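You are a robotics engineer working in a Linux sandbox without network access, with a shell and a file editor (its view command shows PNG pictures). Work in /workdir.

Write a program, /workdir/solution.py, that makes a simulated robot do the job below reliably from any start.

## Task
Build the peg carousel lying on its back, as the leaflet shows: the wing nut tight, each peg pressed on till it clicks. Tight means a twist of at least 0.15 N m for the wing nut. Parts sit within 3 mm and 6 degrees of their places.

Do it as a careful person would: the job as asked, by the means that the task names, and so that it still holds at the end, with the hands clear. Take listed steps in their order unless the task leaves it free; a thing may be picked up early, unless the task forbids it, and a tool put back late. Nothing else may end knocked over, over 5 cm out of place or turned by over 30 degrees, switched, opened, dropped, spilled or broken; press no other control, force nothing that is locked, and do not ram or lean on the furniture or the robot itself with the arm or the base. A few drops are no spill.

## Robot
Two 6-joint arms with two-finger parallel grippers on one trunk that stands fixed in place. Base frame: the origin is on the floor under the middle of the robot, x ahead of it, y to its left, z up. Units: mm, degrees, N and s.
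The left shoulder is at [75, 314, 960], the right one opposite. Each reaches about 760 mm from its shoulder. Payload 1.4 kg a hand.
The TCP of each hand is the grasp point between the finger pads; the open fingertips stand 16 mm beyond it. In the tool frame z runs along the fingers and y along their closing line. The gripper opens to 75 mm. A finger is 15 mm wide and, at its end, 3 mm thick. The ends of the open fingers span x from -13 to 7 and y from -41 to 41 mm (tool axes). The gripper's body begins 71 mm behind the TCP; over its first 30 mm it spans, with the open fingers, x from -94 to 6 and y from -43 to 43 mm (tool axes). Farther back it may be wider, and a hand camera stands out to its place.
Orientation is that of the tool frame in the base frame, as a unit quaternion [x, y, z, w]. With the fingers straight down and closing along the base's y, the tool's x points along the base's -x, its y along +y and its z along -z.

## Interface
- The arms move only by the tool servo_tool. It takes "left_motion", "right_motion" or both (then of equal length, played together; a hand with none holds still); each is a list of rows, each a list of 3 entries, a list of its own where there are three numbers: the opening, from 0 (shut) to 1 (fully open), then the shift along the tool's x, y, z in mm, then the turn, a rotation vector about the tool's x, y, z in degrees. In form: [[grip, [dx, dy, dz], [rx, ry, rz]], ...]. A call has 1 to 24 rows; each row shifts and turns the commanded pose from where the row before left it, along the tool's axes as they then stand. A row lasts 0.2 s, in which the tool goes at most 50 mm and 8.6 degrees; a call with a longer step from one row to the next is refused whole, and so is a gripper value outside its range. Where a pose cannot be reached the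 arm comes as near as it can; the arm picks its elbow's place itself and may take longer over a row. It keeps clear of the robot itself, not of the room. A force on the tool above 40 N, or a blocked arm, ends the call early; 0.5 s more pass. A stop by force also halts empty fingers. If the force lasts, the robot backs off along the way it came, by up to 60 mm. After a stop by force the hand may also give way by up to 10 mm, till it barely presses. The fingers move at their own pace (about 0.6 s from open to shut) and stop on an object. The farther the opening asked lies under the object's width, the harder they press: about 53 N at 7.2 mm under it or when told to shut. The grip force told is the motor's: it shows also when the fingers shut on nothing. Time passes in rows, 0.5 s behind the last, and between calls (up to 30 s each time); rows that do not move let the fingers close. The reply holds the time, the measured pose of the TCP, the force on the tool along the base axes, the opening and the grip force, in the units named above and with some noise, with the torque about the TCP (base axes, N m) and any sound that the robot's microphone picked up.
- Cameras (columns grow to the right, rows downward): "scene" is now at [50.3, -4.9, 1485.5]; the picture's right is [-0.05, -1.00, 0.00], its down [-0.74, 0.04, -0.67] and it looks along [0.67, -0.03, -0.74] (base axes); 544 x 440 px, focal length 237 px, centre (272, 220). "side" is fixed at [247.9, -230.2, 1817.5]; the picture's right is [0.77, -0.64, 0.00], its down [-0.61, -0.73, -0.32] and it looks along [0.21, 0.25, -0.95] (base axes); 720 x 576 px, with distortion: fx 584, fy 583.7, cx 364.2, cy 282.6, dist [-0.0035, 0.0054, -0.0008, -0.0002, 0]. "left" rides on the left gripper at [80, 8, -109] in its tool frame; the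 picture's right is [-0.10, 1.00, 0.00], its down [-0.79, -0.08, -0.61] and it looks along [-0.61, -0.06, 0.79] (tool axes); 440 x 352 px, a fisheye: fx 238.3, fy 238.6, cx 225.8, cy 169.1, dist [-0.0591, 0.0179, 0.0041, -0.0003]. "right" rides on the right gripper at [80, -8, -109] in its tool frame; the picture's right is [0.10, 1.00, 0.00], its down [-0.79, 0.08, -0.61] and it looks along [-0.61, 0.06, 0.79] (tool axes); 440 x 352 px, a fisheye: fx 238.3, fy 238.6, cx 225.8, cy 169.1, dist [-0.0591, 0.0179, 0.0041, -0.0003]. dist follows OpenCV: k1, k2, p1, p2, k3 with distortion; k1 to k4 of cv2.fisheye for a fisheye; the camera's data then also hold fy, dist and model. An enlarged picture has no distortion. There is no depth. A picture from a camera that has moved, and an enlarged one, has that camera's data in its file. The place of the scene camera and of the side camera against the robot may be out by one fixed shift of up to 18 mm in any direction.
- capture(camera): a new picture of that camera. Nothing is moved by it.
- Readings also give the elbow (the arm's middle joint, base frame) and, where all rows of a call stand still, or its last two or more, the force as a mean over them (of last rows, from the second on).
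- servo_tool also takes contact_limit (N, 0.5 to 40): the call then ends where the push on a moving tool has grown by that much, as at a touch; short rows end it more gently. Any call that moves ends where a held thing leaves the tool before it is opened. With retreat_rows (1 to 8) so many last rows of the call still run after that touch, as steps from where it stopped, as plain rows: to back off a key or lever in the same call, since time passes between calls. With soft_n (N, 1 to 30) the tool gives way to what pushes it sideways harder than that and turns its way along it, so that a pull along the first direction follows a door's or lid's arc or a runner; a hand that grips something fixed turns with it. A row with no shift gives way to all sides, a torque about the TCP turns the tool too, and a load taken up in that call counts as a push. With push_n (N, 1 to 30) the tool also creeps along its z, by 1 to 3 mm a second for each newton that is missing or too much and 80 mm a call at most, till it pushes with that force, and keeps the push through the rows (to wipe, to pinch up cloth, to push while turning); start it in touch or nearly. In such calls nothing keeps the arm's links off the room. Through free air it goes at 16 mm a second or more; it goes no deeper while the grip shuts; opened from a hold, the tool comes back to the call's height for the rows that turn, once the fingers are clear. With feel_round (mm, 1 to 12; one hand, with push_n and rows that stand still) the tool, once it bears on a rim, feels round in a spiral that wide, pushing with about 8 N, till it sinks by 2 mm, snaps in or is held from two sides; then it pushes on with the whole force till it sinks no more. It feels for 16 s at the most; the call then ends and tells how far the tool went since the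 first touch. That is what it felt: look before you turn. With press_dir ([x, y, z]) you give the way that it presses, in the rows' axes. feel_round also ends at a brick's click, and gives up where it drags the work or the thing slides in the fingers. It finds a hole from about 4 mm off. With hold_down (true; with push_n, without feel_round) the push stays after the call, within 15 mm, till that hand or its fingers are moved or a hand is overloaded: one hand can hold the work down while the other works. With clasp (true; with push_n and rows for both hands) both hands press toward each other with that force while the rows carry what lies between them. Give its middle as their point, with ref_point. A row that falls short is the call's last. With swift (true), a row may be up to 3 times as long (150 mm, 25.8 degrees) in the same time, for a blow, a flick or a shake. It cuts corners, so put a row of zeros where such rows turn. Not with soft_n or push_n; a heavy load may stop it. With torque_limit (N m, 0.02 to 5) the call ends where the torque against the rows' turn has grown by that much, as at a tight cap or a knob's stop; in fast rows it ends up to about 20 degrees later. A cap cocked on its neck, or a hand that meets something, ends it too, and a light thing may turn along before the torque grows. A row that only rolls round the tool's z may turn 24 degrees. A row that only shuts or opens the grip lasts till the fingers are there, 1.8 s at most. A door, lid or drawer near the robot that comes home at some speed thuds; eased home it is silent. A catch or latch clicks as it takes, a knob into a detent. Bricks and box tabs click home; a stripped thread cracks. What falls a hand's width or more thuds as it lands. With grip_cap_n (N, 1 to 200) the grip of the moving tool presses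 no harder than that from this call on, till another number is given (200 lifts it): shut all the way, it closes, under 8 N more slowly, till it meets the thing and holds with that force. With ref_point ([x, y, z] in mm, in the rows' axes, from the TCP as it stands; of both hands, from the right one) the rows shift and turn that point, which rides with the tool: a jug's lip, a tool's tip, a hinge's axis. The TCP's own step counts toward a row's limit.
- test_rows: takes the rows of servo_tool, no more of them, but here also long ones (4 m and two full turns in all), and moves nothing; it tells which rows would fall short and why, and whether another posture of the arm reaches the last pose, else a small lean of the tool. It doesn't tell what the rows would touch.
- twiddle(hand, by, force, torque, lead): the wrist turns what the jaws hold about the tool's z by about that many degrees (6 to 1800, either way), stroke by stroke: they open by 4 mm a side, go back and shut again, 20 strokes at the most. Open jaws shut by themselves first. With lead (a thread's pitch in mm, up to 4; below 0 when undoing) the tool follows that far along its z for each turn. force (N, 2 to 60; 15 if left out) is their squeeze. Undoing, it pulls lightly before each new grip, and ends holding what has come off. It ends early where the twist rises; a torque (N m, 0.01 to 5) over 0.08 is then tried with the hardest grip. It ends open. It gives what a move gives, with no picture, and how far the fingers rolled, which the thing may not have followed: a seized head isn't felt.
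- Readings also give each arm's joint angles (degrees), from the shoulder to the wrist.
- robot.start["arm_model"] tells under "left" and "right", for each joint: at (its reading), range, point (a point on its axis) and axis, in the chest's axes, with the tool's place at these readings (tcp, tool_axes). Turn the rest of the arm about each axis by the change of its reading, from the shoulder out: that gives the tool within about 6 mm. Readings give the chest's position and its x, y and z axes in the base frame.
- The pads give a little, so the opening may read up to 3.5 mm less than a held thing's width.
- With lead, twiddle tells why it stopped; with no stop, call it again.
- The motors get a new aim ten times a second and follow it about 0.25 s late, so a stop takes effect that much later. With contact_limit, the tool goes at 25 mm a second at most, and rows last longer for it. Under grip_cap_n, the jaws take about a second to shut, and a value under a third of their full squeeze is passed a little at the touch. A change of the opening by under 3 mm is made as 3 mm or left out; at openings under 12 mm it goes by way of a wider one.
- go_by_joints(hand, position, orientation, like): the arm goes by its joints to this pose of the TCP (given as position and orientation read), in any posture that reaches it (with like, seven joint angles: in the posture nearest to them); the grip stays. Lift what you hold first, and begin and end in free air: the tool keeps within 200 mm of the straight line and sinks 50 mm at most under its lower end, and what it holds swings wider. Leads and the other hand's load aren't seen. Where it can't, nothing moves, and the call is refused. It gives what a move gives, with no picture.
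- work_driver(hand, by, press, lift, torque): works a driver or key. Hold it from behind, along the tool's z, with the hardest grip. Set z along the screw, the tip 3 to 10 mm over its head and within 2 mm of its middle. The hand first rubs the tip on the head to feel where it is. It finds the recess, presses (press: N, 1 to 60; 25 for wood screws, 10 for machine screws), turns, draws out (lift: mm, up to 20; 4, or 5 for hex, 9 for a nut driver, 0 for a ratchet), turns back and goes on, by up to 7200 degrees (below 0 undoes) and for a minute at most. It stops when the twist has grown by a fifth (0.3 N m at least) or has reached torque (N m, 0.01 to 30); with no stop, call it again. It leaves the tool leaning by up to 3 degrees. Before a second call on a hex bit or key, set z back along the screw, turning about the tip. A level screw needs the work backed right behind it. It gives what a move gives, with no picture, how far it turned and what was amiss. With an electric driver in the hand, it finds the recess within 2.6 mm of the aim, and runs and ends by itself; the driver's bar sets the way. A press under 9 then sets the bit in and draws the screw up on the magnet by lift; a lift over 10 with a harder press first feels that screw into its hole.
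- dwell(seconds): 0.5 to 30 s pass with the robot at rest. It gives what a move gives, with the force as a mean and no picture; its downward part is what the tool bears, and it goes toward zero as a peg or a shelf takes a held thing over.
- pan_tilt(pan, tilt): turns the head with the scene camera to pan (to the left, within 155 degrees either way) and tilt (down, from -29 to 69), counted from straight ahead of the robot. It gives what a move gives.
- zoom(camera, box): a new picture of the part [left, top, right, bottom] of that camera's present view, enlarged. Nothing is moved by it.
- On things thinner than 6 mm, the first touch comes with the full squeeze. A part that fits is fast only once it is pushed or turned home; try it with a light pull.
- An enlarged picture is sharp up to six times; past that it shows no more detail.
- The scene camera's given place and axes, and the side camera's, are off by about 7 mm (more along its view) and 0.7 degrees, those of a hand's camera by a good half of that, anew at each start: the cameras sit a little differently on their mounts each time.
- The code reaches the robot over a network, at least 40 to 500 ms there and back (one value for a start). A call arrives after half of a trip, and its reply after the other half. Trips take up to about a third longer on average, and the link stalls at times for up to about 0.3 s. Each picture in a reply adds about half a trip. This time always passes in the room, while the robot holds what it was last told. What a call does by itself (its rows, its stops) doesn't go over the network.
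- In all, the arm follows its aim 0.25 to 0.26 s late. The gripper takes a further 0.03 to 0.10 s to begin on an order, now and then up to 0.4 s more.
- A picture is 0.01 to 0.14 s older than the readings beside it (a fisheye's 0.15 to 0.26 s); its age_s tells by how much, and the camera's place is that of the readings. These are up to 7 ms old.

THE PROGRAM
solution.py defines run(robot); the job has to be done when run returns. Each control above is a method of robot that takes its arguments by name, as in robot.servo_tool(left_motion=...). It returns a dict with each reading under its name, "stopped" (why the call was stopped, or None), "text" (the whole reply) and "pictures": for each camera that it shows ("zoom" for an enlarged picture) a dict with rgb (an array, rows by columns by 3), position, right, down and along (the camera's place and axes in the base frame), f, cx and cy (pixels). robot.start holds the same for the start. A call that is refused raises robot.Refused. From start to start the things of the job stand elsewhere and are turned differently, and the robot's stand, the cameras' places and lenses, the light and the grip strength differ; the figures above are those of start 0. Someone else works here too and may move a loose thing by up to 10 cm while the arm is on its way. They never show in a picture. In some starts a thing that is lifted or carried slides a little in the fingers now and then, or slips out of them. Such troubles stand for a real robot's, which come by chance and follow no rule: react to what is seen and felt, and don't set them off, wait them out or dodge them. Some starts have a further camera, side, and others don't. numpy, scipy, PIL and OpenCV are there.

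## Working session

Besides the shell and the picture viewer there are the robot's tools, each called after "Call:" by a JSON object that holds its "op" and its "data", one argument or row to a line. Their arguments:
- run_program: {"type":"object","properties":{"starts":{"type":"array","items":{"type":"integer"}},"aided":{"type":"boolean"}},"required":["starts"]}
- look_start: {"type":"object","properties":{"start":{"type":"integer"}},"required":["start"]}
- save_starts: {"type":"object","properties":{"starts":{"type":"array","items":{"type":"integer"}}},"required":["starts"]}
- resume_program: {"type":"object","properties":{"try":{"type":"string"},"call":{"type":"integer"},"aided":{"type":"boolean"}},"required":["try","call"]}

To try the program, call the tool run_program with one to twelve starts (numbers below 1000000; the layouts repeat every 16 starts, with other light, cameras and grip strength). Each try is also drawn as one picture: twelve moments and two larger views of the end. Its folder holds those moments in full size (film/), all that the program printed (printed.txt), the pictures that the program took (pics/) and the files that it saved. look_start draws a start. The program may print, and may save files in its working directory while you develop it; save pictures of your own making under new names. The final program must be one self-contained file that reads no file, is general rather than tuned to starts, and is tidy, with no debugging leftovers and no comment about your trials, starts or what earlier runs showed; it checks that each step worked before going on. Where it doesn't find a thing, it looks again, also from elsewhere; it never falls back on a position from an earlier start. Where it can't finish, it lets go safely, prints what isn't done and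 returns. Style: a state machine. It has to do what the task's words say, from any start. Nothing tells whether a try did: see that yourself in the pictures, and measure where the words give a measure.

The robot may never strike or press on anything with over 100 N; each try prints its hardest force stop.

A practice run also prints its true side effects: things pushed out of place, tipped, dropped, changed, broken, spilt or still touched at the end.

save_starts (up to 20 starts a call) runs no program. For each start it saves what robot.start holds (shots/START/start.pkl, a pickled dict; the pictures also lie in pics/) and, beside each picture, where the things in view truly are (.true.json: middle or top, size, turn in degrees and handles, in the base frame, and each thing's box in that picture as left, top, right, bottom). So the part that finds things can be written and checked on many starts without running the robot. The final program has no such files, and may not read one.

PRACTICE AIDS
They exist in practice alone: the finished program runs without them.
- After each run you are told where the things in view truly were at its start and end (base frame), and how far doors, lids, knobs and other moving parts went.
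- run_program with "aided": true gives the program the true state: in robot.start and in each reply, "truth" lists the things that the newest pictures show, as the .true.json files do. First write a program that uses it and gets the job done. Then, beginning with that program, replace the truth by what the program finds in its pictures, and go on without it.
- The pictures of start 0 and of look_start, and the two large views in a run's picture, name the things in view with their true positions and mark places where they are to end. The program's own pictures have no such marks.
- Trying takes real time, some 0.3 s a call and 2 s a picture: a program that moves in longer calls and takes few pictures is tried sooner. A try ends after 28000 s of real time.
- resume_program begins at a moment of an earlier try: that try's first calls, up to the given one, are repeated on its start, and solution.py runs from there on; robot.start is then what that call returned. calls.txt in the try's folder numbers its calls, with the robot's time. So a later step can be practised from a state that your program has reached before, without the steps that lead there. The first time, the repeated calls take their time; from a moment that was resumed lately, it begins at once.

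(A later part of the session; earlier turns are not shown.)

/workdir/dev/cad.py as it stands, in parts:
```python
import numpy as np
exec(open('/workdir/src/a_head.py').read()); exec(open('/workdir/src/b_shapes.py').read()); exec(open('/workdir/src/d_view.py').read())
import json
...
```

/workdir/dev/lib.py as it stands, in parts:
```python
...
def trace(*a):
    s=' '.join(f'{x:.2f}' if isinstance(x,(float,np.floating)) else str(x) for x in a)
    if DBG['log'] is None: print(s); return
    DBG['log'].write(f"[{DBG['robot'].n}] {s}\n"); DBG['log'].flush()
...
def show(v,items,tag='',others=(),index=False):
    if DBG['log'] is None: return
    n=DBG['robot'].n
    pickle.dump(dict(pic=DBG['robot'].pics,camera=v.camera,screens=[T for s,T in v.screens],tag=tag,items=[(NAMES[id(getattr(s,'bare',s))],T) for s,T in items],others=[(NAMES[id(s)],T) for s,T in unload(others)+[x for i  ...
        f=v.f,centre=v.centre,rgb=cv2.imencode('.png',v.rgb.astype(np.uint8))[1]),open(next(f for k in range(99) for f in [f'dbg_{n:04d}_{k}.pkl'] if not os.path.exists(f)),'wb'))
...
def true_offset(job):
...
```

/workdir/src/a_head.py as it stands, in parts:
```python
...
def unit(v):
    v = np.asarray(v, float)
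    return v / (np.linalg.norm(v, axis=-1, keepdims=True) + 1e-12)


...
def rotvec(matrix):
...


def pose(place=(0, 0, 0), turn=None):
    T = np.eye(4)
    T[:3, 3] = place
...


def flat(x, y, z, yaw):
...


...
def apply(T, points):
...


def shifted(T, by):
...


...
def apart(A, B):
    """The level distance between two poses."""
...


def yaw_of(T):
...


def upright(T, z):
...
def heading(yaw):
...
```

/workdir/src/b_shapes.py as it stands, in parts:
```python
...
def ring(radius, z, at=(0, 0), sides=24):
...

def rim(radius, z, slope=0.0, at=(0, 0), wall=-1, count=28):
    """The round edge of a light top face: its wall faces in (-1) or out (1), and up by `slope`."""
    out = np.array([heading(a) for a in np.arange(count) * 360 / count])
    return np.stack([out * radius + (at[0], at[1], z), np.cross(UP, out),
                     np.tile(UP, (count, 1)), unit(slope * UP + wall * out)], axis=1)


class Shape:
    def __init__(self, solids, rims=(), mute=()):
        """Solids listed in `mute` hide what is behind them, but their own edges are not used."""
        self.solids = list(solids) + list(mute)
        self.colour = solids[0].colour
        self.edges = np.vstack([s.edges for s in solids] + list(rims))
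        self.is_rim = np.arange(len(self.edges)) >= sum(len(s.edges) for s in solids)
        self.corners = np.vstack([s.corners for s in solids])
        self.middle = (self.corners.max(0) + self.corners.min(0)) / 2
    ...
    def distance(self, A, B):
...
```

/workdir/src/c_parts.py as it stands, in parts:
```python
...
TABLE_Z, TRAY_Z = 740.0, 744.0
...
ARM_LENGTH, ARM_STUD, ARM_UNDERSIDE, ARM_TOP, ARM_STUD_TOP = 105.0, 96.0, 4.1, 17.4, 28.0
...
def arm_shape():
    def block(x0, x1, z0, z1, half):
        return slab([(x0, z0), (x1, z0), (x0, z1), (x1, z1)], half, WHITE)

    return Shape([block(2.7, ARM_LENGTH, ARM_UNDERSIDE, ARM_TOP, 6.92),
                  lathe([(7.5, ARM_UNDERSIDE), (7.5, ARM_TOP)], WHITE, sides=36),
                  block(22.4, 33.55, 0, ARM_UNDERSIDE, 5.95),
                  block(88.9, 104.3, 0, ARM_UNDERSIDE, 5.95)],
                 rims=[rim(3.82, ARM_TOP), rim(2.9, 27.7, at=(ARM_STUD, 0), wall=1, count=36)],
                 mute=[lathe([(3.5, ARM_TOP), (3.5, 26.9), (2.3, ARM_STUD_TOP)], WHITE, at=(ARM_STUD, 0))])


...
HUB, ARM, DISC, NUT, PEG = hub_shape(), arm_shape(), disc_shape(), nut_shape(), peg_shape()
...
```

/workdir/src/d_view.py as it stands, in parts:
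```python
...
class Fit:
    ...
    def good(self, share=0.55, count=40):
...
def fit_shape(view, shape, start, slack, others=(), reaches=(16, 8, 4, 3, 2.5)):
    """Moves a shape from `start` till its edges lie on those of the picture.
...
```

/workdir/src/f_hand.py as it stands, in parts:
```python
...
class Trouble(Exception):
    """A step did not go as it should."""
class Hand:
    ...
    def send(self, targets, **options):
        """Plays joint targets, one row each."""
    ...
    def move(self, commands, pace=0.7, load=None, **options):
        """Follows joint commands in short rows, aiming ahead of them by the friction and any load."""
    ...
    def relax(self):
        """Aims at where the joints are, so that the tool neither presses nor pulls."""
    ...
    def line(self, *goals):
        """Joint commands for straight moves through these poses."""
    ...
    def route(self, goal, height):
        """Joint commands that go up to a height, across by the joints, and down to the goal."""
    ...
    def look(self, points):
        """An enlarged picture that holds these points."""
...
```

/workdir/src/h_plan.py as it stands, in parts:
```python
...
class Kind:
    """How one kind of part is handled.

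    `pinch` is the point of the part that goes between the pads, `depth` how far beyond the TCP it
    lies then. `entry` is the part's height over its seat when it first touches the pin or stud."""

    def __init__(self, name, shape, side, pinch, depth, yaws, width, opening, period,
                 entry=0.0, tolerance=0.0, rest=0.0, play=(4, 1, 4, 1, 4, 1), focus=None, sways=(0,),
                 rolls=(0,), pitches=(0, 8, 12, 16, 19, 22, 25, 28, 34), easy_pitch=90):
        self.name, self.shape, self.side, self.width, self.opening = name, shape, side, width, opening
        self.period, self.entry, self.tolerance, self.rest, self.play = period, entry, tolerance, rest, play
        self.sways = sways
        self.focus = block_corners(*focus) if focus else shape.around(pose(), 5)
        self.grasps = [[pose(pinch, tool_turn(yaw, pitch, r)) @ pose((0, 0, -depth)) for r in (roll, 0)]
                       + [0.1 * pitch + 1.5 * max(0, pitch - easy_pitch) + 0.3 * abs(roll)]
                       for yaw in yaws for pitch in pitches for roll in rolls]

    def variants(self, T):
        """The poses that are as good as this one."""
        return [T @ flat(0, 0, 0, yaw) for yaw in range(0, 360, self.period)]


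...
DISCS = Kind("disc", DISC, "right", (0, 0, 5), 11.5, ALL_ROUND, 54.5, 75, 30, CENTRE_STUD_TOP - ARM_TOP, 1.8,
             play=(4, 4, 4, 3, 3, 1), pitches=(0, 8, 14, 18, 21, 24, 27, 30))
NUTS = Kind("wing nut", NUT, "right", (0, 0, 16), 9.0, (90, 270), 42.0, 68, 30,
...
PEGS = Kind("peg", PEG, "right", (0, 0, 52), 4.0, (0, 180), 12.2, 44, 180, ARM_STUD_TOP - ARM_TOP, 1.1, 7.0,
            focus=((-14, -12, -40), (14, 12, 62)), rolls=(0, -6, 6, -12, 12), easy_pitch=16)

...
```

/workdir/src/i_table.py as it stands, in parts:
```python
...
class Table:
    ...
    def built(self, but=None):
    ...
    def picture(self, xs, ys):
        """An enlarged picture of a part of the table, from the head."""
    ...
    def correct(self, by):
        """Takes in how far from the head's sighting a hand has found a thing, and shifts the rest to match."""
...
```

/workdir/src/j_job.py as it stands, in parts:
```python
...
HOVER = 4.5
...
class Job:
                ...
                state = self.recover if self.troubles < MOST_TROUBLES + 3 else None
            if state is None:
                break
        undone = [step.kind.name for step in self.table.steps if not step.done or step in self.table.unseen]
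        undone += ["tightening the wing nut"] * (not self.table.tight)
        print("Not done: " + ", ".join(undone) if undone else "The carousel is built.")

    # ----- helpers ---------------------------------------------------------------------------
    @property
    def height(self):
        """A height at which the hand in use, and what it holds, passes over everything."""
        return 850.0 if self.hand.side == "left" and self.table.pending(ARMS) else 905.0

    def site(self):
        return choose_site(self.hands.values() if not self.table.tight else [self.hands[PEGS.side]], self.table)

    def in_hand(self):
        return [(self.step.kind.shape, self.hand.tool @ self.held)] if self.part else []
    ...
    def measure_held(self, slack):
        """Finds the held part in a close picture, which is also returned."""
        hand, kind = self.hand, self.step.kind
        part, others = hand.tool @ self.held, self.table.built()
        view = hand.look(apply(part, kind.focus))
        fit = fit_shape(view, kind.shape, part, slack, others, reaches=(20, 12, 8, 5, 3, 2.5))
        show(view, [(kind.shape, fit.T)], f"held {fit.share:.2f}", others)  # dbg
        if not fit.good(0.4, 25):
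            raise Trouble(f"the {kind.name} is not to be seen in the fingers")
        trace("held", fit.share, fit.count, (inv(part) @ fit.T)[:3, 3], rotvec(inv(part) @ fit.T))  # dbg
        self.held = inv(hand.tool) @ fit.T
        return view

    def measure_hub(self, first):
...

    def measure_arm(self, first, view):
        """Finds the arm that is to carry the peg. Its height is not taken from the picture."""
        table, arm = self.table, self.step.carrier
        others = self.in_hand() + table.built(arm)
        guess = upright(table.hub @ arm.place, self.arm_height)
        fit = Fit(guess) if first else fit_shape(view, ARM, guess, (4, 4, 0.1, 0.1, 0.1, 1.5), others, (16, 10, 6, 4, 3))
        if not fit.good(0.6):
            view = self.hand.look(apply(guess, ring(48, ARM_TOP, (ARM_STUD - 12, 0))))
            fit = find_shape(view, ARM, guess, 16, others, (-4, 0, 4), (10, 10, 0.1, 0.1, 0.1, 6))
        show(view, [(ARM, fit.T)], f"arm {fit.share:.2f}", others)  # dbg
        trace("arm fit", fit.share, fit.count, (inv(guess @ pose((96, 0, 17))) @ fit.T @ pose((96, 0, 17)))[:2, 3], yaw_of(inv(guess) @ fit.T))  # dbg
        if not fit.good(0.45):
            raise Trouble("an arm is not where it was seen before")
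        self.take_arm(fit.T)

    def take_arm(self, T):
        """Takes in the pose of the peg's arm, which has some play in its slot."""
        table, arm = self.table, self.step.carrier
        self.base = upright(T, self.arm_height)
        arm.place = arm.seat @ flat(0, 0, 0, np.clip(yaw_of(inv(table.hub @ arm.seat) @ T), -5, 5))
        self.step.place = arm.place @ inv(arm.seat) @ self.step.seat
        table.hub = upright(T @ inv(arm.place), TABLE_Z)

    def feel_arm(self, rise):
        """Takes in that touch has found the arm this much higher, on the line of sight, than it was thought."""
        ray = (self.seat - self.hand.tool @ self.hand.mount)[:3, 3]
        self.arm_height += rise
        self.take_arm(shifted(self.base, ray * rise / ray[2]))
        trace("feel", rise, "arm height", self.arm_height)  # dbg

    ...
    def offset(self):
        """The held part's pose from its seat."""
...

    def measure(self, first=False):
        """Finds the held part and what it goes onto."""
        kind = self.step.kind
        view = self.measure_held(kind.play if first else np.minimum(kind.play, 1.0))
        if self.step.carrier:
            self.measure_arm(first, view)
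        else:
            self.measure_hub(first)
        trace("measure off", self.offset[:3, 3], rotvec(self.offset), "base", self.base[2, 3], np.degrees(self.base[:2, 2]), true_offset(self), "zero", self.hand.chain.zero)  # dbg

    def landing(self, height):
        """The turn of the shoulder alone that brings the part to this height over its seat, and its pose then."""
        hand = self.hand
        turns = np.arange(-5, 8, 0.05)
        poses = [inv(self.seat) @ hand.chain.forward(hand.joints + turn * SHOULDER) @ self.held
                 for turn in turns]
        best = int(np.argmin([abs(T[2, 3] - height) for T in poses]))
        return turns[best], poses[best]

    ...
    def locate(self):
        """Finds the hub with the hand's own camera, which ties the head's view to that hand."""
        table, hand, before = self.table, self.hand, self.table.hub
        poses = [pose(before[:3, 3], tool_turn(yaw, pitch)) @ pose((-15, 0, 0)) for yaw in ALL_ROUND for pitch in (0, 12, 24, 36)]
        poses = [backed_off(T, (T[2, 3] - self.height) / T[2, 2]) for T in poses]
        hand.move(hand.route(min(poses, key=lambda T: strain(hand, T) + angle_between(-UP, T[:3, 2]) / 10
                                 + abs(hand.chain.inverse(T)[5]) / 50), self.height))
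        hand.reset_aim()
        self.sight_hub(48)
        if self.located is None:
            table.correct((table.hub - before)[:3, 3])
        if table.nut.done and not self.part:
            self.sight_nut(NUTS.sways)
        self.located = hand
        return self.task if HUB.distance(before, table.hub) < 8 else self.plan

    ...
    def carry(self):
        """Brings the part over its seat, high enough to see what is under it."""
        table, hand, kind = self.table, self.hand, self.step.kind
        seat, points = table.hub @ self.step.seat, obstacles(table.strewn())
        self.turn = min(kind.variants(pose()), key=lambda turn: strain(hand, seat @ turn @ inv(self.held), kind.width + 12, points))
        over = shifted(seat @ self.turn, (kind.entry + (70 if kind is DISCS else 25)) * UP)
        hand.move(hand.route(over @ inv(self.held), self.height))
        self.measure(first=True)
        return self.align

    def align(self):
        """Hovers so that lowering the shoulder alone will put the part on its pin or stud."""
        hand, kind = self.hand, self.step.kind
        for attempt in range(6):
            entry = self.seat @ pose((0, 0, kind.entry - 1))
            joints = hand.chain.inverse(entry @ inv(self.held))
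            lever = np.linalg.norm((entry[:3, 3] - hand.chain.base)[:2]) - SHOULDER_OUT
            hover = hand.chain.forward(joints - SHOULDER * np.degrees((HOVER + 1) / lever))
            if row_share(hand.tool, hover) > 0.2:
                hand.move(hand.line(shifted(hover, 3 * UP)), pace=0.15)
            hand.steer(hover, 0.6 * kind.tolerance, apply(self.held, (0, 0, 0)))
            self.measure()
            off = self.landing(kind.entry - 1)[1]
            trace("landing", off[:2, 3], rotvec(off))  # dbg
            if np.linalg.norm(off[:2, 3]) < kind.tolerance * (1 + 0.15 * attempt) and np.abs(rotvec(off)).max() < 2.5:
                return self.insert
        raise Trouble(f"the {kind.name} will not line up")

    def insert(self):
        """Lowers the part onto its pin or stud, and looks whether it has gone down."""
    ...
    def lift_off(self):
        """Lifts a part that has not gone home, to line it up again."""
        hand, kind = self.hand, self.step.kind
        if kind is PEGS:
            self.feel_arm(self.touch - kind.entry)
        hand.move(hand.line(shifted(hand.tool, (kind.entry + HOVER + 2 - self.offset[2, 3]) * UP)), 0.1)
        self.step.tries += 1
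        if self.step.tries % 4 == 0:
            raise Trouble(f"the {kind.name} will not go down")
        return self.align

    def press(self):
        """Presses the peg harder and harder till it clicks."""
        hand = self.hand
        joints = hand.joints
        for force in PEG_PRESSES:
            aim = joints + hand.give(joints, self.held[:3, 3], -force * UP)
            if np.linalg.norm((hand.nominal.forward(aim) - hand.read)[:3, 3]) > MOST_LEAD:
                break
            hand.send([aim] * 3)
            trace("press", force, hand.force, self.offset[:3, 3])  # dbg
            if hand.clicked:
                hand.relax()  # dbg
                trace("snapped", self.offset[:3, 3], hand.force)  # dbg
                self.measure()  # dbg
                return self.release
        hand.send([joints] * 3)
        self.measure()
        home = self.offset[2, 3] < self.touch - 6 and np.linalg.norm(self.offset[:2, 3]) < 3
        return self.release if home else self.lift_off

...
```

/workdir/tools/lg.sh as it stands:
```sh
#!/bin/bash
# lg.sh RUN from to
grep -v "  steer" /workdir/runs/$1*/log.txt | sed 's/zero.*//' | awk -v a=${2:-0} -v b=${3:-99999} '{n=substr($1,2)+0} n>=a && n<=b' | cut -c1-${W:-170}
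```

```bash
cd /workdir && for s in 48 50 51 53 54 55 56 58 60 61 63; do echo "== $s"; awk '/STATE screw/{f=1} /STATE (survey|plan|recover)/{f=0} f' runs/033_start$s/log.txt | grep -E "sight|TROUBLE|twists" | sed 's/zero.*//; s/now.*//; s/twists.*force/F/' | tr '\n' ' ' | sed 's/sight//g; s/  */ /g' | cut -c1-900; echo; done
```

```text
== 48

== 50
[356] 0.85 207 raw [ 0.4 -0.5 0.2] [361] F [ 0.5 0.1 23.1] z 774.10 [367] 0.68 207 raw [-1.8 0.7 0.1] [376] F [ 1. 0.1 22.3] z 774.16 [382] 0.63 199 raw [ 0.3 0.1 -0.5] [390] F [ 1.4 0.2 21.4] z 773.70 [396] 0.67 199 raw [-0.2 -0.1 -0.7] [405] F [ 2.5 0. 22.7] z 773.00 [411] 0.68 199 raw [-0.3 -0.2 -0.8] [421] F [ 0.7 -0.4 21.9] z 772.19 [427] 0.68 199 raw [ 0.3 -0.2 -0.8] [436] F [ 1.9 -0.1 21.5] z 771.38 [442] 0.72 207 raw [-2. -1. -0.4] [451] F [ 1.7 -0.4 21.9] z 770.97 [457] 0.66 199 raw [ 0.6 0.1 -0.7] [465] F [ 1.6 0.8 21.7] z 770.24 [471] 0.65 199 raw [-1.3 -0.5 -0.3] [479] F [ 1.2 0.1 22. ] z 769.94 [485] 0.64 199 raw [ 0.7 -0.2 -0.8] [493] F [ 2. 0.5 22.5] z 769.16 [499] 0.64 199 raw [-0.1 0.1 -0.7] [507] F [ 1.1 -0.3 20.7] z 768.49 [513] 0.63 199 raw [-0.5 -0.7 -0.7] [523] F [ 0.9 0. 20.4] z 767.80 [529] 0.62 199 raw [ 0.4 0.6 -0.7] [539] F [ 2.4 0.8 22.4] z 767.13 

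== 51
[330] 0.87 199 raw [ 1.6 1.1 -0.1] [335] F [ 2.1 1.2 22.6] z 774.78 [341] 0.75 207 raw [-2.4 -1.4 1.1] [349] F [ 0.9 0.9 22. ] z 775.88 [355] 0.76 199 raw [-0.4 -0.7 -0.9] [370] F [ 0.9 0.4 22. ] z 775.02 [376] 0.74 200 raw [-1. -1.1 -0.7] [384] F [ 1.4 0.9 22.8] z 774.37 [390] 0.76 199 raw [-0.5 -0.8 -0.6] [401] F [ 1.4 1.6 21.8] z 773.74 [407] 0.79 200 raw [-0.3 -0.6 -0.8] [415] F [ 0.7 0.2 21.9] z 772.96 [421] 0.78 199 raw [-0. -1.1 -0.3] [429] F [ 1.5 2.5 21.6] z 772.64 [435] 0.80 200 raw [-0.1 0.3 -0.8] [445] F [ 2.1 2.3 21.8] z 771.79 [451] 0.71 200 raw [-0. -0.4 -0.6] [461] F [ 0.2 0.4 22.1] z 771.15 [467] 0.72 200 raw [-0.9 -1.2 -0.8] [476] F [ 1.8 1.1 22.5] z 770.37 [482] 0.72 200 raw [-1.4 -2.3 -0.5] [491] F [ 2.1 0.5 22. ] z 769.82 [497] 0.70 200 raw [-0.6 -0.6 -0.9] [508] F [ 2.1 1.7 22.9] z 768.97 [514] 0.71 200 raw [-0.4 -0.6 -0.5] [522] F [ 2.8 1.6 22.2] z 768.46 

== 53
[400] 0.76 199 raw [ 1.4 0.8 -0.2] [405] F [ 0.7 0.4 22.2] z 775.56 [411] 0.73 201 raw [-2.9 1.3 0.4] [421] F [-1. -0.5 20.9] z 775.95 [427] 0.80 200 raw [-1.2 -1.7 -0.7] [437] F [ 1. 2. 21.2] z 775.27 [443] 0.78 200 raw [-2.2 -1.6 -1. ] [452] F [ 0.3 0.2 21.5] z 774.31 [458] TROUBLE a part is not where it was seen before [482] 0.75 201 raw [-1.1 1.3 -0.1] [492] F [-0.3 0.8 21.6] z 772.98 [498] 0.79 201 raw [-0.8 -0.4 -0.2] [507] F [ 1.1 0.5 21.9] z 772.77 [513] 0.80 200 raw [-0.6 -0.3 -0.7] [523] F [ 1.1 1.7 21. ] z 772.02 [529] 0.78 201 raw [ 0.5 0.4 -0.5] [538] F [ 1.3 0.5 22.7] z 771.48 [544] 0.73 200 raw [-2. -1.6 -0.9] [554] F [ 2.2 2.3 22. ] z 770.58 [560] 0.72 200 raw [-2.1 -2.4 -0.6] [569] F [-1. 0. 21.] z 769.94 [575] 0.73 200 raw [-1. -0.9 -0.6] [585] F [ 0.5 0.5 20. ] z 769.32 [591] 0.72 201 raw [-1. -0.2 -0.9] [601] F [ 0.8 0.3 21.4] z 768.45 [607] 0.71 200 raw [-3.4 -1.2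 -0

== 54
[803] 0.88 201 raw [-0.7 0.1 0.5] [807] F [-0.4 -0.1 22.4] z 774.13 [813] 0.63 201 raw [-1.7 -0. 0. ] [821] F [ 1.4 -0.1 22.2] z 774.18 [827] 0.66 201 raw [ 0.8 0.5 -0.8] [837] F [ 0.9 1.4 22.8] z 773.39 [843] 0.66 201 raw [ 0.6 -0.2 -0.6] [852] F [ 1.3 -0.2 23.4] z 772.81 [858] 0.66 201 raw [-0.3 0.1 -0.6] [868] F [ 0.6 0.8 23. ] z 772.25 [874] 0.69 201 raw [-0. -0.3 -0.5] [882] F [ 1.8 -0.4 22.8] z 771.77 [888] 0.66 201 raw [ 0.4 -0.3 -0.8] [896] F [ 1.1 0.8 22.2] z 770.94 [902] 0.67 201 raw [-0.5 1. -0.5] [911] F [ 1.3 -0.1 22.1] z 770.39 [917] 0.65 201 raw [ 0.6 -0.8 -0.6] [926] F [ 2.8 0.8 23. ] z 769.74 [932] 0.63 201 raw [-0.2 -0.2 -0.7] [942] F [ 0.3 -0.1 22.8] z 769.04 [948] 0.66 201 raw [ 0.2 -0.2 -0.6] [957] F [ 1.6 0. 22.1] z 768.45 [963] 0.65 201 raw [-0.8 -0.6 -0.6] [972] F [ 0.9 1.2 22.8] z 767.84 [978] 0.63 201 raw [-0.4 -0.2 -0.9] [986] F [ 1.2 -1.2 22.7] z 766.99 

== 55
[383] 0.88 201 raw [ 3.5 -0.8 0.1] [388] F [ 1. -1.4 20.5] z 774.75 [394] TROUBLE a part is not where it was seen before [418] 0.77 199 raw [-2.5 -3.8 -0. ] [427] F [ 1.1 1.4 18.3] z 774.69 [433] 0.79 201 raw [-0.1 -1.2 -0.5] [442] F [ 1.1 1.3 17.4] z 774.22 [448] 0.78 201 raw [-1.3 -0.9 -0.9] [458] F [ 0.5 1.6 17.6] z 773.29 [464] 0.78 200 raw [-1. -2.3 -0.2] [474] F [ 0.8 2. 18.7] z 773.07 [480] TROUBLE a part is not where it was seen before [504] 0.82 199 raw [ 2.7 -1.3 0.1] [508] F [-0.2 0.2 18.4] z 771.56 [514] 0.76 207 raw [-6.9 -1.9 0.7] [524] F [ 2.7 1.7 16.2] z 772.25 [530] 0.74 200 raw [-0.3 -1.6 -0.7] [539] F [ 2. 0.3 19.1] z 771.55 [545] 0.76 200 raw [-2.6 -2.1 -0.3] [554] F [ 1.3 2.1 17.9] z 771.24 [560] 0.74 200 raw [-1.7 -2.1 -0.8] [569] F [ 1. 0.2 17.1] z 770.45 [575] 0.70 200 raw [-2.4 -2.4 -0.8] [584] F [ 2.5 1.7 19. ] z 769.65 [590] 0.72 200 raw [-1.1 -2.1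 -0.4] [600] 

== 56
[354] 0.79 200 raw [ 1.4 -0.8 -0.6] [359] F [-0.8 -1. 21.5] z 772.77 [365] 0.70 200 raw [-2.8 1.7 0.3] [374] F [-2.3 -4.5 20. ] z 773.05 [380] 0.74 201 raw [ 0.7 0.1 -0.6] [391] F [ 0.9 0.3 20.9] z 772.48 [397] 0.73 201 raw [ 0.3 0.6 -0.6] [406] F [-0.5 -1.5 22. ] z 771.90 [412] 0.75 200 raw [-0.3 -0.3 -0.6] [422] F [-0.6 -2.3 21.6] z 771.31 [428] 0.75 200 raw [-0.6 -0. -0.6] [437] F [-0.5 -2. 20.4] z 770.68 [443] 0.72 201 raw [ 0.9 1. -0.6] [453] F [-2.5 -4.2 21.3] z 770.13 [459] 0.74 201 raw [-0.3 -0.5 -0.4] [468] F [-1.2 -2.7 20.7] z 769.70 [474] 0.71 201 raw [-0.5 -0.3 -1. ] [483] F [-2.7 -5.4 20.8] z 768.68 [489] 0.70 201 raw [-0.2 0.4 -0.4] [498] F [ 1.4 0.9 21.4] z 768.31 [504] 0.71 200 raw [-0.8 -0.9 -0.7] [513] F [-0.8 -2.2 20. ] z 767.61 [519] 0.71 201 raw [-0.1 0.7 -0.7] [530] F [ 0.5 -0.8 21.6] z 766.92 [536] 0.70 201 raw [ 0.4 0.3 -0.7] [545] F [ 0.2 -2.2 20.9] z 766.25 

== 58
[376] 0.73 199 raw [-0.6 1. 0.7] [383] F [ 1.1 0.3 23. ] z 776.05 [389] 0.76 199 raw [-0.2 -0. -0.6] [399] F [ 3.1 1.5 23.2] z 775.48 [405] 0.79 199 raw [ 0.3 0.2 -0.5] [413] F [ 1.6 3.7 22.2] z 774.99 [419] 0.78 199 raw [ 0.9 0.8 -0.8] [428] F [ 1.4 1.5 23.2] z 774.15 [434] 0.76 199 raw [-0.7 -0.3 -0.6] [446] F [ 2.1 2. 22.6] z 773.51 [452] 0.77 199 raw [-0. -0.1 -0.6] [462] F [ 0.9 1.5 22.1] z 772.88 [468] 0.77 199 raw [-1. -1.1 -0.4] [477] F [ 2.4 1.8 22.9] z 772.48 [483] 0.74 200 raw [-0.2 0.6 -0.5] [494] F [ 0.8 1.9 22.5] z 771.99 [500] 0.71 199 raw [-0.8 -0.9 -0.9] [511] F [ 1.3 1.3 22.6] z 771.12 [517] 0.72 200 raw [-0.8 -0.6 -0.6] [527] F [ 1. 0.9 22.1] z 770.49 [533] 0.70 200 raw [-0. 0.5 -0.5] [543] F [ 0.7 1.8 22.4] z 769.96 [549] 0.71 199 raw [-0.4 -0.4 -0.8] [559] F [ 1.1 2.7 23. ] z 769.17 [565] 0.71 199 raw [-0.7 -0. -0.5] [570] F [-1.7 -2.8 21.5] z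 768.63 

== 60
[473] 0.81 199 raw [ 1.9 -0.3 -0.2] [478] F [-0.3 -0.5 23.1] z 773.13 [484] 0.72 201 raw [4. 4.7 0.2] [492] F [ 2.6 1.5 21.9] z 773.37 [498] 0.71 199 raw [-1. -1.4 -0.3] [506] F [ 2.3 1.2 21.9] z 773.04 [512] 0.73 200 raw [-0.1 -0.3 -0.4] [523] F [ 1.2 0. 23.2] z 772.61 [529] 0.71 200 raw [-0.7 0. -1. ] [538] F [ 1.3 2.1 21.9] z 771.60 [544] 0.74 200 raw [ 0. -1.7 -0.5] [554] F [ 2.4 1.8 21.8] z 771.13 [560] 0.73 200 raw [-0.4 -0.1 -0.7] [569] F [ 2. 1.8 22.9] z 770.39 [575] 0.71 200 raw [-0.4 0. -0.5] [585] F [ 0.6 0.1 22.1] z 769.84 [591] 0.68 199 raw [ 0.1 -0.6 -0.7] [599] F [ 2.4 2.3 20.6] z 769.15 [605] 0.66 199 raw [-0.7 -0.9 -0.6] [613] F [ 1.9 1. 22.5] z 768.53 [619] 0.67 200 raw [-0.2 -0.3 -0.8] [629] F [ 2. 1.3 22.4] z 767.71 [635] 0.67 199 raw [-0.2 -0.4 -0.4] [643] F [ 2.3 2. 21.5] z 767.26 [649] 0.66 200 raw [-0.7 -0.4 -0.8] [658] F [ 3.3 1.3 21.8] z 766.46 

== 61
[323] 0.86 201 raw [1.7 0.8 0.5] [330] F [ 0.9 0.2 23.5] z 775.90 [336] TROUBLE a part is not where it was seen before [360] 0.76 201 raw [-1.3 2.3 1.6] [368] F [ 0.7 1. 23.3] z 777.29 [374] 0.77 200 raw [-0.8 -1. -0.6] [386] F [ 0.8 1.2 23.8] z 776.66 [392] 0.78 200 raw [-0.9 -1.7 -0.8] [402] F [ 2.6 2.4 22.4] z 775.88 [408] 0.77 200 raw [-0.3 -0.5 -0.5] [418] F [ 2.8 3.4 23.5] z 775.33 [424] 0.78 200 raw [-0.1 -0.1 -0.7] [433] F [ 1.8 3.3 22.7] z 774.68 [439] 0.78 200 raw [-0.5 -0.3 -0.9] [449] F [ 0.6 1.6 23. ] z 773.80 [455] TROUBLE a part is not where it was seen before [479] 0.77 201 raw [-1.1 2.2 1.5] [488] F [ 1. 0.6 22.9] z 772.88 [494] 0.72 200 raw [-0.7 -0.7 -0.9] [503] F [ 2.6 3.6 23.6] z 771.97 [509] 0.72 200 raw [-1. -2.1 -0.5] [520] F [ 3. 2.6 22.3] z 771.50 [526] 0.71 200 raw [-0.4 -0.8 -0.6] [535] F [ 1.5 1. 23.2] z 770.93 [541] 0.72 200 raw [-0.7 -0.5 -0.8] [551]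 F [ 0.

== 63
[451] 0.87 200 raw [ 0.6 -0.5 -0.1] [457] F [ 0.8 0.6 23.8] z 773.21 [463] 0.75 199 raw [-1.3 -0.4 0.1] [471] F [ 0.8 -0.8 22.8] z 773.34 [477] 0.72 200 raw [ 0.4 0.2 -0.9] [484] F [-0.1 -1. 22.6] z 772.46 [490] 0.74 199 raw [ 0.1 -0.4 -0.6] [497] F [ 1.8 0.2 21.8] z 771.89 [503] 0.74 200 raw [-0. 0.4 -0.6] [512] F [ 0.5 -0.5 23.4] z 771.28 [518] 0.77 200 raw [ 0.1 -0.5 -0.5] [528] F [ 0.4 -0.2 22.6] z 770.78 [534] 0.76 200 raw [-0.2 0.7 -0.9] [544] F [ 1.7 1.3 23. ] z 769.91 [550] 0.77 200 raw [ 0.1 0.6 -0.5] [558] F [ 2.1 -0.3 22.6] z 769.37 [564] 0.70 201 raw [ 0.6 -0.1 -0.5] [574] F [ 0.5 0. 22.7] z 768.92 [580] 0.69 200 raw [-0. 0.2 -0.6] [590] F [ 2.2 0.7 22.1] z 768.28 [596] 0.70 200 raw [-0.1 0.4 -0.8] [604] F [ 0.4 0. 23.3] z 767.47 [610] 0.71 201 raw [ 1.1 0.2 -0.2] [620] F [ 2.1 0.3 22.9] z 767.24 [626] 0.70 201 raw [ 0.8 0.4 -0.8] [637] F [ 1.2 -1.3 21.5] z 766.45 
```

```bash
cd /workdir && cp -r src src_bak034 && cat > /tmp/e1.py <<'EOF'
import sys; sys.path.insert(0,'tools'); from ed import *
# arm shape: outline only
sub('src/c_parts.py','rims=[rim(3.82, ARM_TOP), rim(2.9, 27.7, at=(ARM_STUD, 0), wall=1, count=36)],','rims=[rim(3.82, ARM_TOP)],')
cut('src/b_shapes.py','def rim(','class Shape:','''def rim(radius, z, slope=0.0):
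    """The round edge of a hole in a light top face; its wall faces up by `slope`."""
    out = np.array([heading(a) for a in np.arange(28) * 360 / 28])
    return np.stack([out * radius + z * UP, np.cross(UP, out), np.tile(UP, (28, 1)), unit(slope * UP - out)], axis=1)


''')
J='src/j_job.py'
cut(J,'    def measure_arm(','    def take_arm(','''    def measure_arm(self, first):
        """Finds the arm that is to carry the peg. Its height is not taken from the picture, and its
        lengthwise place only at first, since a peg close over it may hide its end."""
        table, arm = self.table, self.step.carrier
        others = self.in_hand() + table.built(arm)
        guess = upright(table.hub @ arm.place, self.arm_height)
        view = self.hand.look(apply(guess, ring(36, ARM_TOP, (ARM_STUD - 16, 0))))
        starts = itertools.product((0, -4, 4), (0, -3, 3, -6, 6)) if first else [(0, 0), (0, -2), (0, 2)]
        slack = (2 if first else 0.2, 2, 0.1, 0.1, 0.1, 2)
        fits = [fit_shape(view, ARM, guess @ flat(along, 0, 0, swing), slack, others, (12, 8, 5, 3, 2.5))
                for along, swing in starts]
        fit = max(fits, key=lambda fit: fit.count * (2 * fit.share - 1))
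        show(view, [(ARM, fit.T)], f"arm {fit.share:.2f}", others)  # dbg
        trace("arm fit", fit.share, fit.count, (inv(guess @ pose((96, 0, 17))) @ fit.T @ pose((96, 0, 17)))[:2, 3], yaw_of(inv(guess) @ fit.T))  # dbg
        if not fit.good(0.5, 30):
            raise Trouble("an arm is not where it was seen before")
        self.take_arm(fit.T)

''')
cut(J,'    def feel_arm(','    @property\n    def offset','''    def feel_arm(self, rise):
        """Takes in that touch has found the arm this much higher than it was thought."""
        self.arm_height = np.clip(self.arm_height + np.clip(rise, -3.5, 3.5), TABLE_Z - 5, TABLE_Z + 4)
        trace("feel", rise, "arm height", self.arm_height)  # dbg

''')
cut(J,'    def measure(self, first=False):','    def landing(','''    def measure(self, first=False, down=False):
        """Finds the held part and what it goes onto, unless it is down on an arm, which it then hides."""
        kind = self.step.kind
        self.measure_held(kind.play if first else np.minimum(kind.play, 1.0))
        if not self.step.carrier:
            self.measure_hub(first)
        elif not down:
            self.measure_arm(first)
        trace("measure off", self.offset[:3, 3], rotvec(self.offset), "base", self.base[2, 3], np.degrees(self.base[:2, 2]), true_offset(self), "zero", self.hand.chain.zero)  # dbg

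''')
sub(J,'''        """Finds the held part in a close picture, which is also returned."""''','''        """Finds the held part in a close picture."""''')
sub(J,'''        self.held = inv(hand.tool) @ fit.T
        return view
''','''        self.held = inv(hand.tool) @ fit.T
''')
sub(J,'''        over = shifted(seat @ self.turn, (kind.entry + (70 if kind is DISCS else 25)) * UP)
        hand.move(hand.route(over @ inv(self.held), self.height))
        self.measure(first=True)
        return self.align
''','''        self.arm_height = TABLE_Z - 1
        hand.move(hand.route(shifted(seat @ self.turn, (kind.entry + kind.lookout) * UP) @ inv(self.held), self.height))
        return self.look_down

    def look_down(self):
        """From well above the seat, finds how the part lies in the fingers and where it has to go."""
        self.measure(first=True)
        return self.align
''')
sub(J,'''        self.measure()
        self.touch = self.offset[2, 3]''','''        self.measure(down=True)
        self.touch = self.offset[2, 3]''')
sub(J,'''        hand.move(hand.line(shifted(hand.tool, (kind.entry + HOVER + 2 - self.offset[2, 3]) * UP)), 0.1)
        self.step.tries += 1
        if self.step.tries % 4 == 0:
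            raise Trouble(f"the {kind.name} will not go down")
        return self.align
''','''        hand.move(hand.line(shifted(hand.tool, (kind.entry + kind.lookout - self.offset[2, 3]) * UP)), 0.15)
        self.step.tries += 1
        if self.step.tries % 4 == 0:
            raise Trouble(f"the {kind.name} will not go down")
        return self.look_down
''')
sub(J,'''                hand.relax()  # dbg
                trace("snapped", self.offset[:3, 3], hand.force)  # dbg
                self.measure()  # dbg
''','')
sub(J,'''        hand.send([joints] * 3)
        self.measure()
''','''        hand.send([joints] * 3)
        self.measure(down=True)
''')
P='src/h_plan.py'
sub(P,'''lies then. `entry` is the part's height over its seat when it first touches the pin or stud."""''','''lies then. `entry` is the part's height over its seat when it first touches the pin or stud;
    `lookout` higher, it does not hide that seat from the hand's camera."""''')
sub(P,'''entry=0.0, tolerance=0.0, rest=0.0, play=(4, 1, 4, 1, 4, 1), focus=None, sways=(0,),
                 rolls=(0,),''','''entry=0.0, tolerance=0.0, rest=0.0, lookout=25.0, play=(4, 1, 4, 1, 4, 1), focus=None,
                 sways=(0,), rolls=(0,),''')
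sub(P,'        self.sways = sways\n','        self.lookout, self.sways = lookout, sways\n')
sub(P,'play=(4, 4, 4, 3, 3, 1), pitches','lookout=70.0, play=(4, 4, 4, 3, 3, 1), pitches')
sub(P,'focus=((-14, -12, -40), (14, 12, 62)), rolls','lookout=40.0, focus=((-14, -12, -8), (14, 12, 62)), rolls')
# hands
sub(J,'''        if self.located is None:
            table.correct((table.hub - before)[:3, 3])
''','''        if self.located is not hand:
            table.head_errors.clear()
            table.correct((table.hub - before)[:3, 3])
''')
sub(J,'return self.task if HUB.distance(before, table.hub) < 8 else self.plan','return self.task if apart(before, table.hub) < 25 else self.plan')
EOF
python /tmp/e1.py; grep -n "rim(" src/*.py; W=170 tools/lg.sh 033_start48 | head -60; python tools/multi.py 033 53:644 56:260 54:105 54:415
```

```text
src/b_shapes.py:54:def rim(radius, z, slope=0.0):
src/c_parts.py:35:                 rims=[rim(3.82, ARM_TOP)],
src/c_parts.py:41:                 rims=[rim(6.0, DISC_TOP, 1.0)])
src/c_parts.py:48:                 rims=[rim(4.4, 11.5)])
[0] STATE survey
[2] mount [  81.2    7.1 -110.6] 0.92
[4] mount [  80.9  -12.1 -108.5] 0.96
[10] hub 1.88 0.84 726 [1.9 1.  2.5] [-0.7  0.4 -0.9]
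[11] seated [(0, 0.12), (0, 0.15), (0, 0.12), (0, 0.15), (0, 0.09), (0, 0.07), (0, 0.27), (0, 0.37), (0, 0.01), (0, 0.2), (0, 0.03), (0, 0.0), (0, 0.01), (0, 0.02)]
[11] spot 2 [0.87, 0.9, 0.9, 0.91, 0.91, 0.93]
[11] spot 3 [0.89]
[11] spot 1 [0.96]
[11] spot 4 [0.97, 0.97, 0.97, 0.97, 0.97, 0.98]
[11] STATE plan
[11] plan arm [inf] [515.9 108.4] 139.13 site [444.  60.] 859.12 edge 330.00
[11] STATE locate
[14] reset [-0.1 -0.1  0.1 -0.  -0.   0. ] 23.00
[16] sight 0.71 1195 raw [-8.   8.1 -3.3] now [-5.3  0.3] -1.57 
[16] STATE shift_hub
[16] shift left [510.6 108.7] 137.57 to [438.  60.] -2.43 grasp [  0.   0. -60.]
[19] reset [-0.1 -0.1  0.1 -0.   0.  -0.1] 31.90
[20] sight 0.72 1075 raw [-1.9 -1.3 -0.1] now [-1.8 -1.8] -0.17 
[27] grasp error [0.4 0.4 2.1] [ 0.3 -0.   0.1]
[28] width 6.70
[35] sight 0.62 1071 raw [0.  1.  0.8] now [0.4 1. ] 0.06 
[35] hub off target [-1.2  2.2] 0.38
[35] STATE plan
[35] plan arm [0.] [436.9  62.2] -2.05 site [438.  60.] 12.21 edge 324.65
[35] STATE fetch
[37] reset [ 0.   0.  -0.1  0.1 -0.1  0. ] 64.40
[38] sight 0.89 314 raw [ 4.7 -6.3 -1.6] now [ 5.2 -6.7] -2.39 
[38] grasp arm [463.4 380.6] 0.15 [0. 0. 0.]
[40] sight 0.85 321 raw [-0.   0.4 -1.6] now [-0.1  0.2] -0.02 
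[44] grasp error [ 0.7 -0.2 -0.4] [ 0.   0.1 -0.1]
[45] width 12.90
[45] STATE carry
[48] held 0.97 102 [-0.6 -0.2 -0.4] [ 0.1 -0.6  0.5]
[50] hub fit 0.83 925
[50] measure off [ 1.5  0.4 36. ] [ 0.5 -0.6  0.8] base 739.85 [0.2 0.2] TRUE [ 0.5  0.3 36. ] tilt 1 
[50] STATE align
[55] held 0.96 102 [-0.   0.   0.1] [-0.   0.   0.1]
[56] hub fit 0.85 927
[56] measure off [-0.3 -2.5 16.7] [-0.6  0.1 -0.1] base 739.99 [0.  0.4] TRUE [-0.9 -2.3 16. ] tilt 1 
[56] landing [-0.9  0.4] [ 0.1  0.3 -0. ]
[58] held 0.96 102 [ 0.  -0.  -0.1] [-0. -0.  0.]
[59] hub fit 0.85 918
[59] measure off [-0.  -3.4 16.5] [-0.8  0.  -0. ] base 739.95 [0.1 0.3] TRUE [-0.4 -3.1 16. ] tilt 1 
[59] landing [-0.6 -0.7] [-0.1  0.2 -0. ]
[59] STATE insert
[60] entered [-1.9  1.8  6.4] [-1.6  0.1  1.4]
[62] held 0.98 94 [0.1 0.1 0.1] [ 0.1 -0.2  0. ]
[63] hub fit 0.81 976
[63] measure off [-0.4  0.5  1.6] [ 0.6  0.  -0.4] base 739.74 [0.1 0.3] TRUE [-0.5 -0.8 -0. ] tilt 1 
[63] force [ 1.4 -0.8  2.3]
[63] STATE release
[67] released 0.91 325 [ 0.6 -0.3 -1.2] [-0.7  0.8 -0.2]
[67] STATE plan
[67] plan arm [0.8] [433.1  62.2] -1.68 site [441.  57.] 163.57 edge 327.27
[67] STATE shift_hub
[67] shift left [433.1  62.2] -1.68 to [441.  57.] 33.32 grasp [0. 0. 0.]
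[69] reset [ 0.1 -0.1  0.2 -0.1  0.1 -0. ] 103.50
[70] sight 0.64 969 raw [ 1.1 -1.4 -0.2] now [ 1.3 -1.1] -0.08 
[73] grasp error [-0.5  1.   0.1] [ 0.2 -0.3 -0.2]
[74] width 6.70
```

View /workdir/v/a.png

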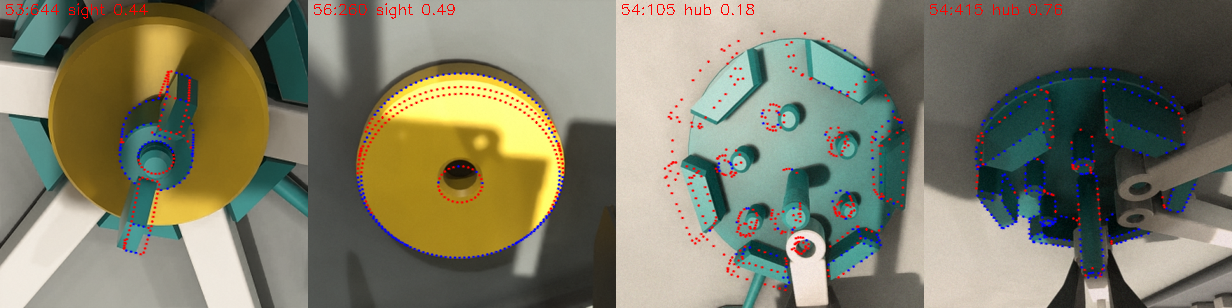

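```bash
cd /workdir && W=150 tools/lg.sh 033_start54 72 106; echo; W=150 tools/lg.sh 033_start54 325 420 | grep -v -E "held|hub fit|STATE"; grep -h cpu runs/033_*/printed.txt | tr '\n' ';'
```

```text
[76] held 0.97 109 [-0.  -0.   0.1] [0.1 0.  0.1]
[77] hub fit 0.83 943
[77] measure off [-0.  -3.4 16.4] [-0.5  0.2  0.4] base 739.94 [0.3 0. ] TRUE [-0.3 -3.  16. ] tilt 1 
[77] landing [ 0.1 -1. ] [0.1 0.1 0.4]
[84] held 0.97 109 [ 0.  -0.  -0.1] [0. 0. 0.]
[85] hub fit 0.84 965
[85] measure off [-0.6 -3.4 15.9] [-0.7 -0.4  0.1] base 740.36 [0.4 0.2] TRUE [-0.7 -4.3 16. ] tilt 1 
[85] landing [-0.5 -1.2] [-0.1 -0.4  0.1]
[100] held 0.96 108 [-0.   0.   0.1] [0.1 0.1 0. ]
[101] hub fit 0.83 963
[101] measure off [ 0.1  0.3 12.3] [ 0.1 -0.  -0.2] base 745.03 [-0.4  0.7] TRUE [-0.2  0.4 12. ] tilt 0 
[101] landing [0.1 1.1] [ 0.3 -0.  -0.2]
[101] STATE insert
[102] entered [0.3 7.3 3.1] [-6.4  4.2  1. ]
[104] held 0.96 81 [0.  0.  0.1] [ 0.1 -0.2  0.1]
[105] hub fit 0.18 1034
[105] TROUBLE the hub is not where it was seen before
[105] STATE recover
[106] STATE survey

[329] measure off [ 1.8 -3.3 17.1] [-0.5 -0.3 -0.2] base 740.94 [-0.1 -0.6] TRUE [ 1.5 -2.2 16. ] tilt 1 
[329] landing [ 1.  -0.8] [ 0.2 -0.1 -0.2]
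[335] measure off [-0.1 -1.4 16.4] [-0.7  0.2 -0.3] base 742.18 [-0.3 -0.4] TRUE [-0.3 -1.5 16. ] tilt 1 
[335] landing [-0.9  0.9] [-0.1  0.4 -0.3]
[351] measure off [ 0.3 -3.1 18. ] [-0.4 -0.4 -0.3] base 741.07 [-0.2 -0.6] TRUE [ 0.2 -2.7 18. ] tilt 0 
[351] landing [-0.6 -0.2] [ 0.4 -0.2 -0.3]
[352] entered [-2.1  1.5  5.4] [-3.5  4.6  1.8]
[355] measure off [0.7 0.1 5. ] [ 1.  -1.   0.3] base 740.57 [-0.1 -0.6] TRUE [ 0.  -0.6  5. ] tilt 1 
[355] force [-4.7  7.1  1.5]
[367] measure off [ 2.  -5.9 15.9] [-1.2  0.1  0.8] base 741.13 [-0.2 -0.6] TRUE [ 1.6 -5.  15. ] tilt 1 
[367] landing [ 1.3 -3.9] [-0.7  0.3  0.8]
[383] measure off [ 0.9 -2.1 12.5] [-0.1 -0.7 -0.3] base 741.80 [-0.2 -0.6] TRUE [ 0.2 -1.9 12. ] tilt 1 
[383] landing [ 0.7 -1.4] [ 0.1 -0.6 -0.3]
[389] measure off [ 0.2 -2.1 15.2] [-0.3 -0.2 -0.5] base 741.15 [-0.1 -0.6] TRUE [ 0.2 -1.9 14. ] tilt 1 
[389] landing [-0.4 -0.4] [ 0.2 -0.  -0.5]
[390] entered [-1.4  3.2  6. ] [-1.4  1.5  2. ]
[393] measure off [0.6 0.1 5.5] [ 0.7 -0.7 -0.8] base 740.65 [ 0.1 -0.7] TRUE [-0.4 -0.6  5. ] tilt 1 
[393] force [-0.1 -0.6  2.9]
[411] measure off [ 0.5 -3.2 17.4] [-0.7  0.2  0.9] base 741.18 [-0.2 -0.6] TRUE [ 3.7 -3.5 15. ] tilt 1 
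[411] landing [-0.5 -0.6] [0.  0.5 0.9]
[412] entered [-0.9 -0.5 11. ] [-1.3  1.7  3. ]
[414] measure off [-2.9 -0.7 13. ] [0.8 0.5 1.4] base 739.90 [-0.  -0.7] TRUE [ 1.2 -1.4 10. ] tilt 2 
[414] force [-1.3  1.7  3. ]
[415] TROUBLE the arm will not go down
real 2912 s, cpu 220 s;real 2351 s, cpu 79 s;real 2126 s, cpu 70 s;real 306 s, cpu 24 s;real 2342 s, cpu 76 s;real 2696 s, cpu 96 s;real 1622 s, cpu 56 s;real 2287 s, cpu 50 s;real 1869 s, cpu 59 s;real 2165 s, cpu 56 s;real 1558 s, cpu 50 s;real 1984 s, cpu 57 s;
```

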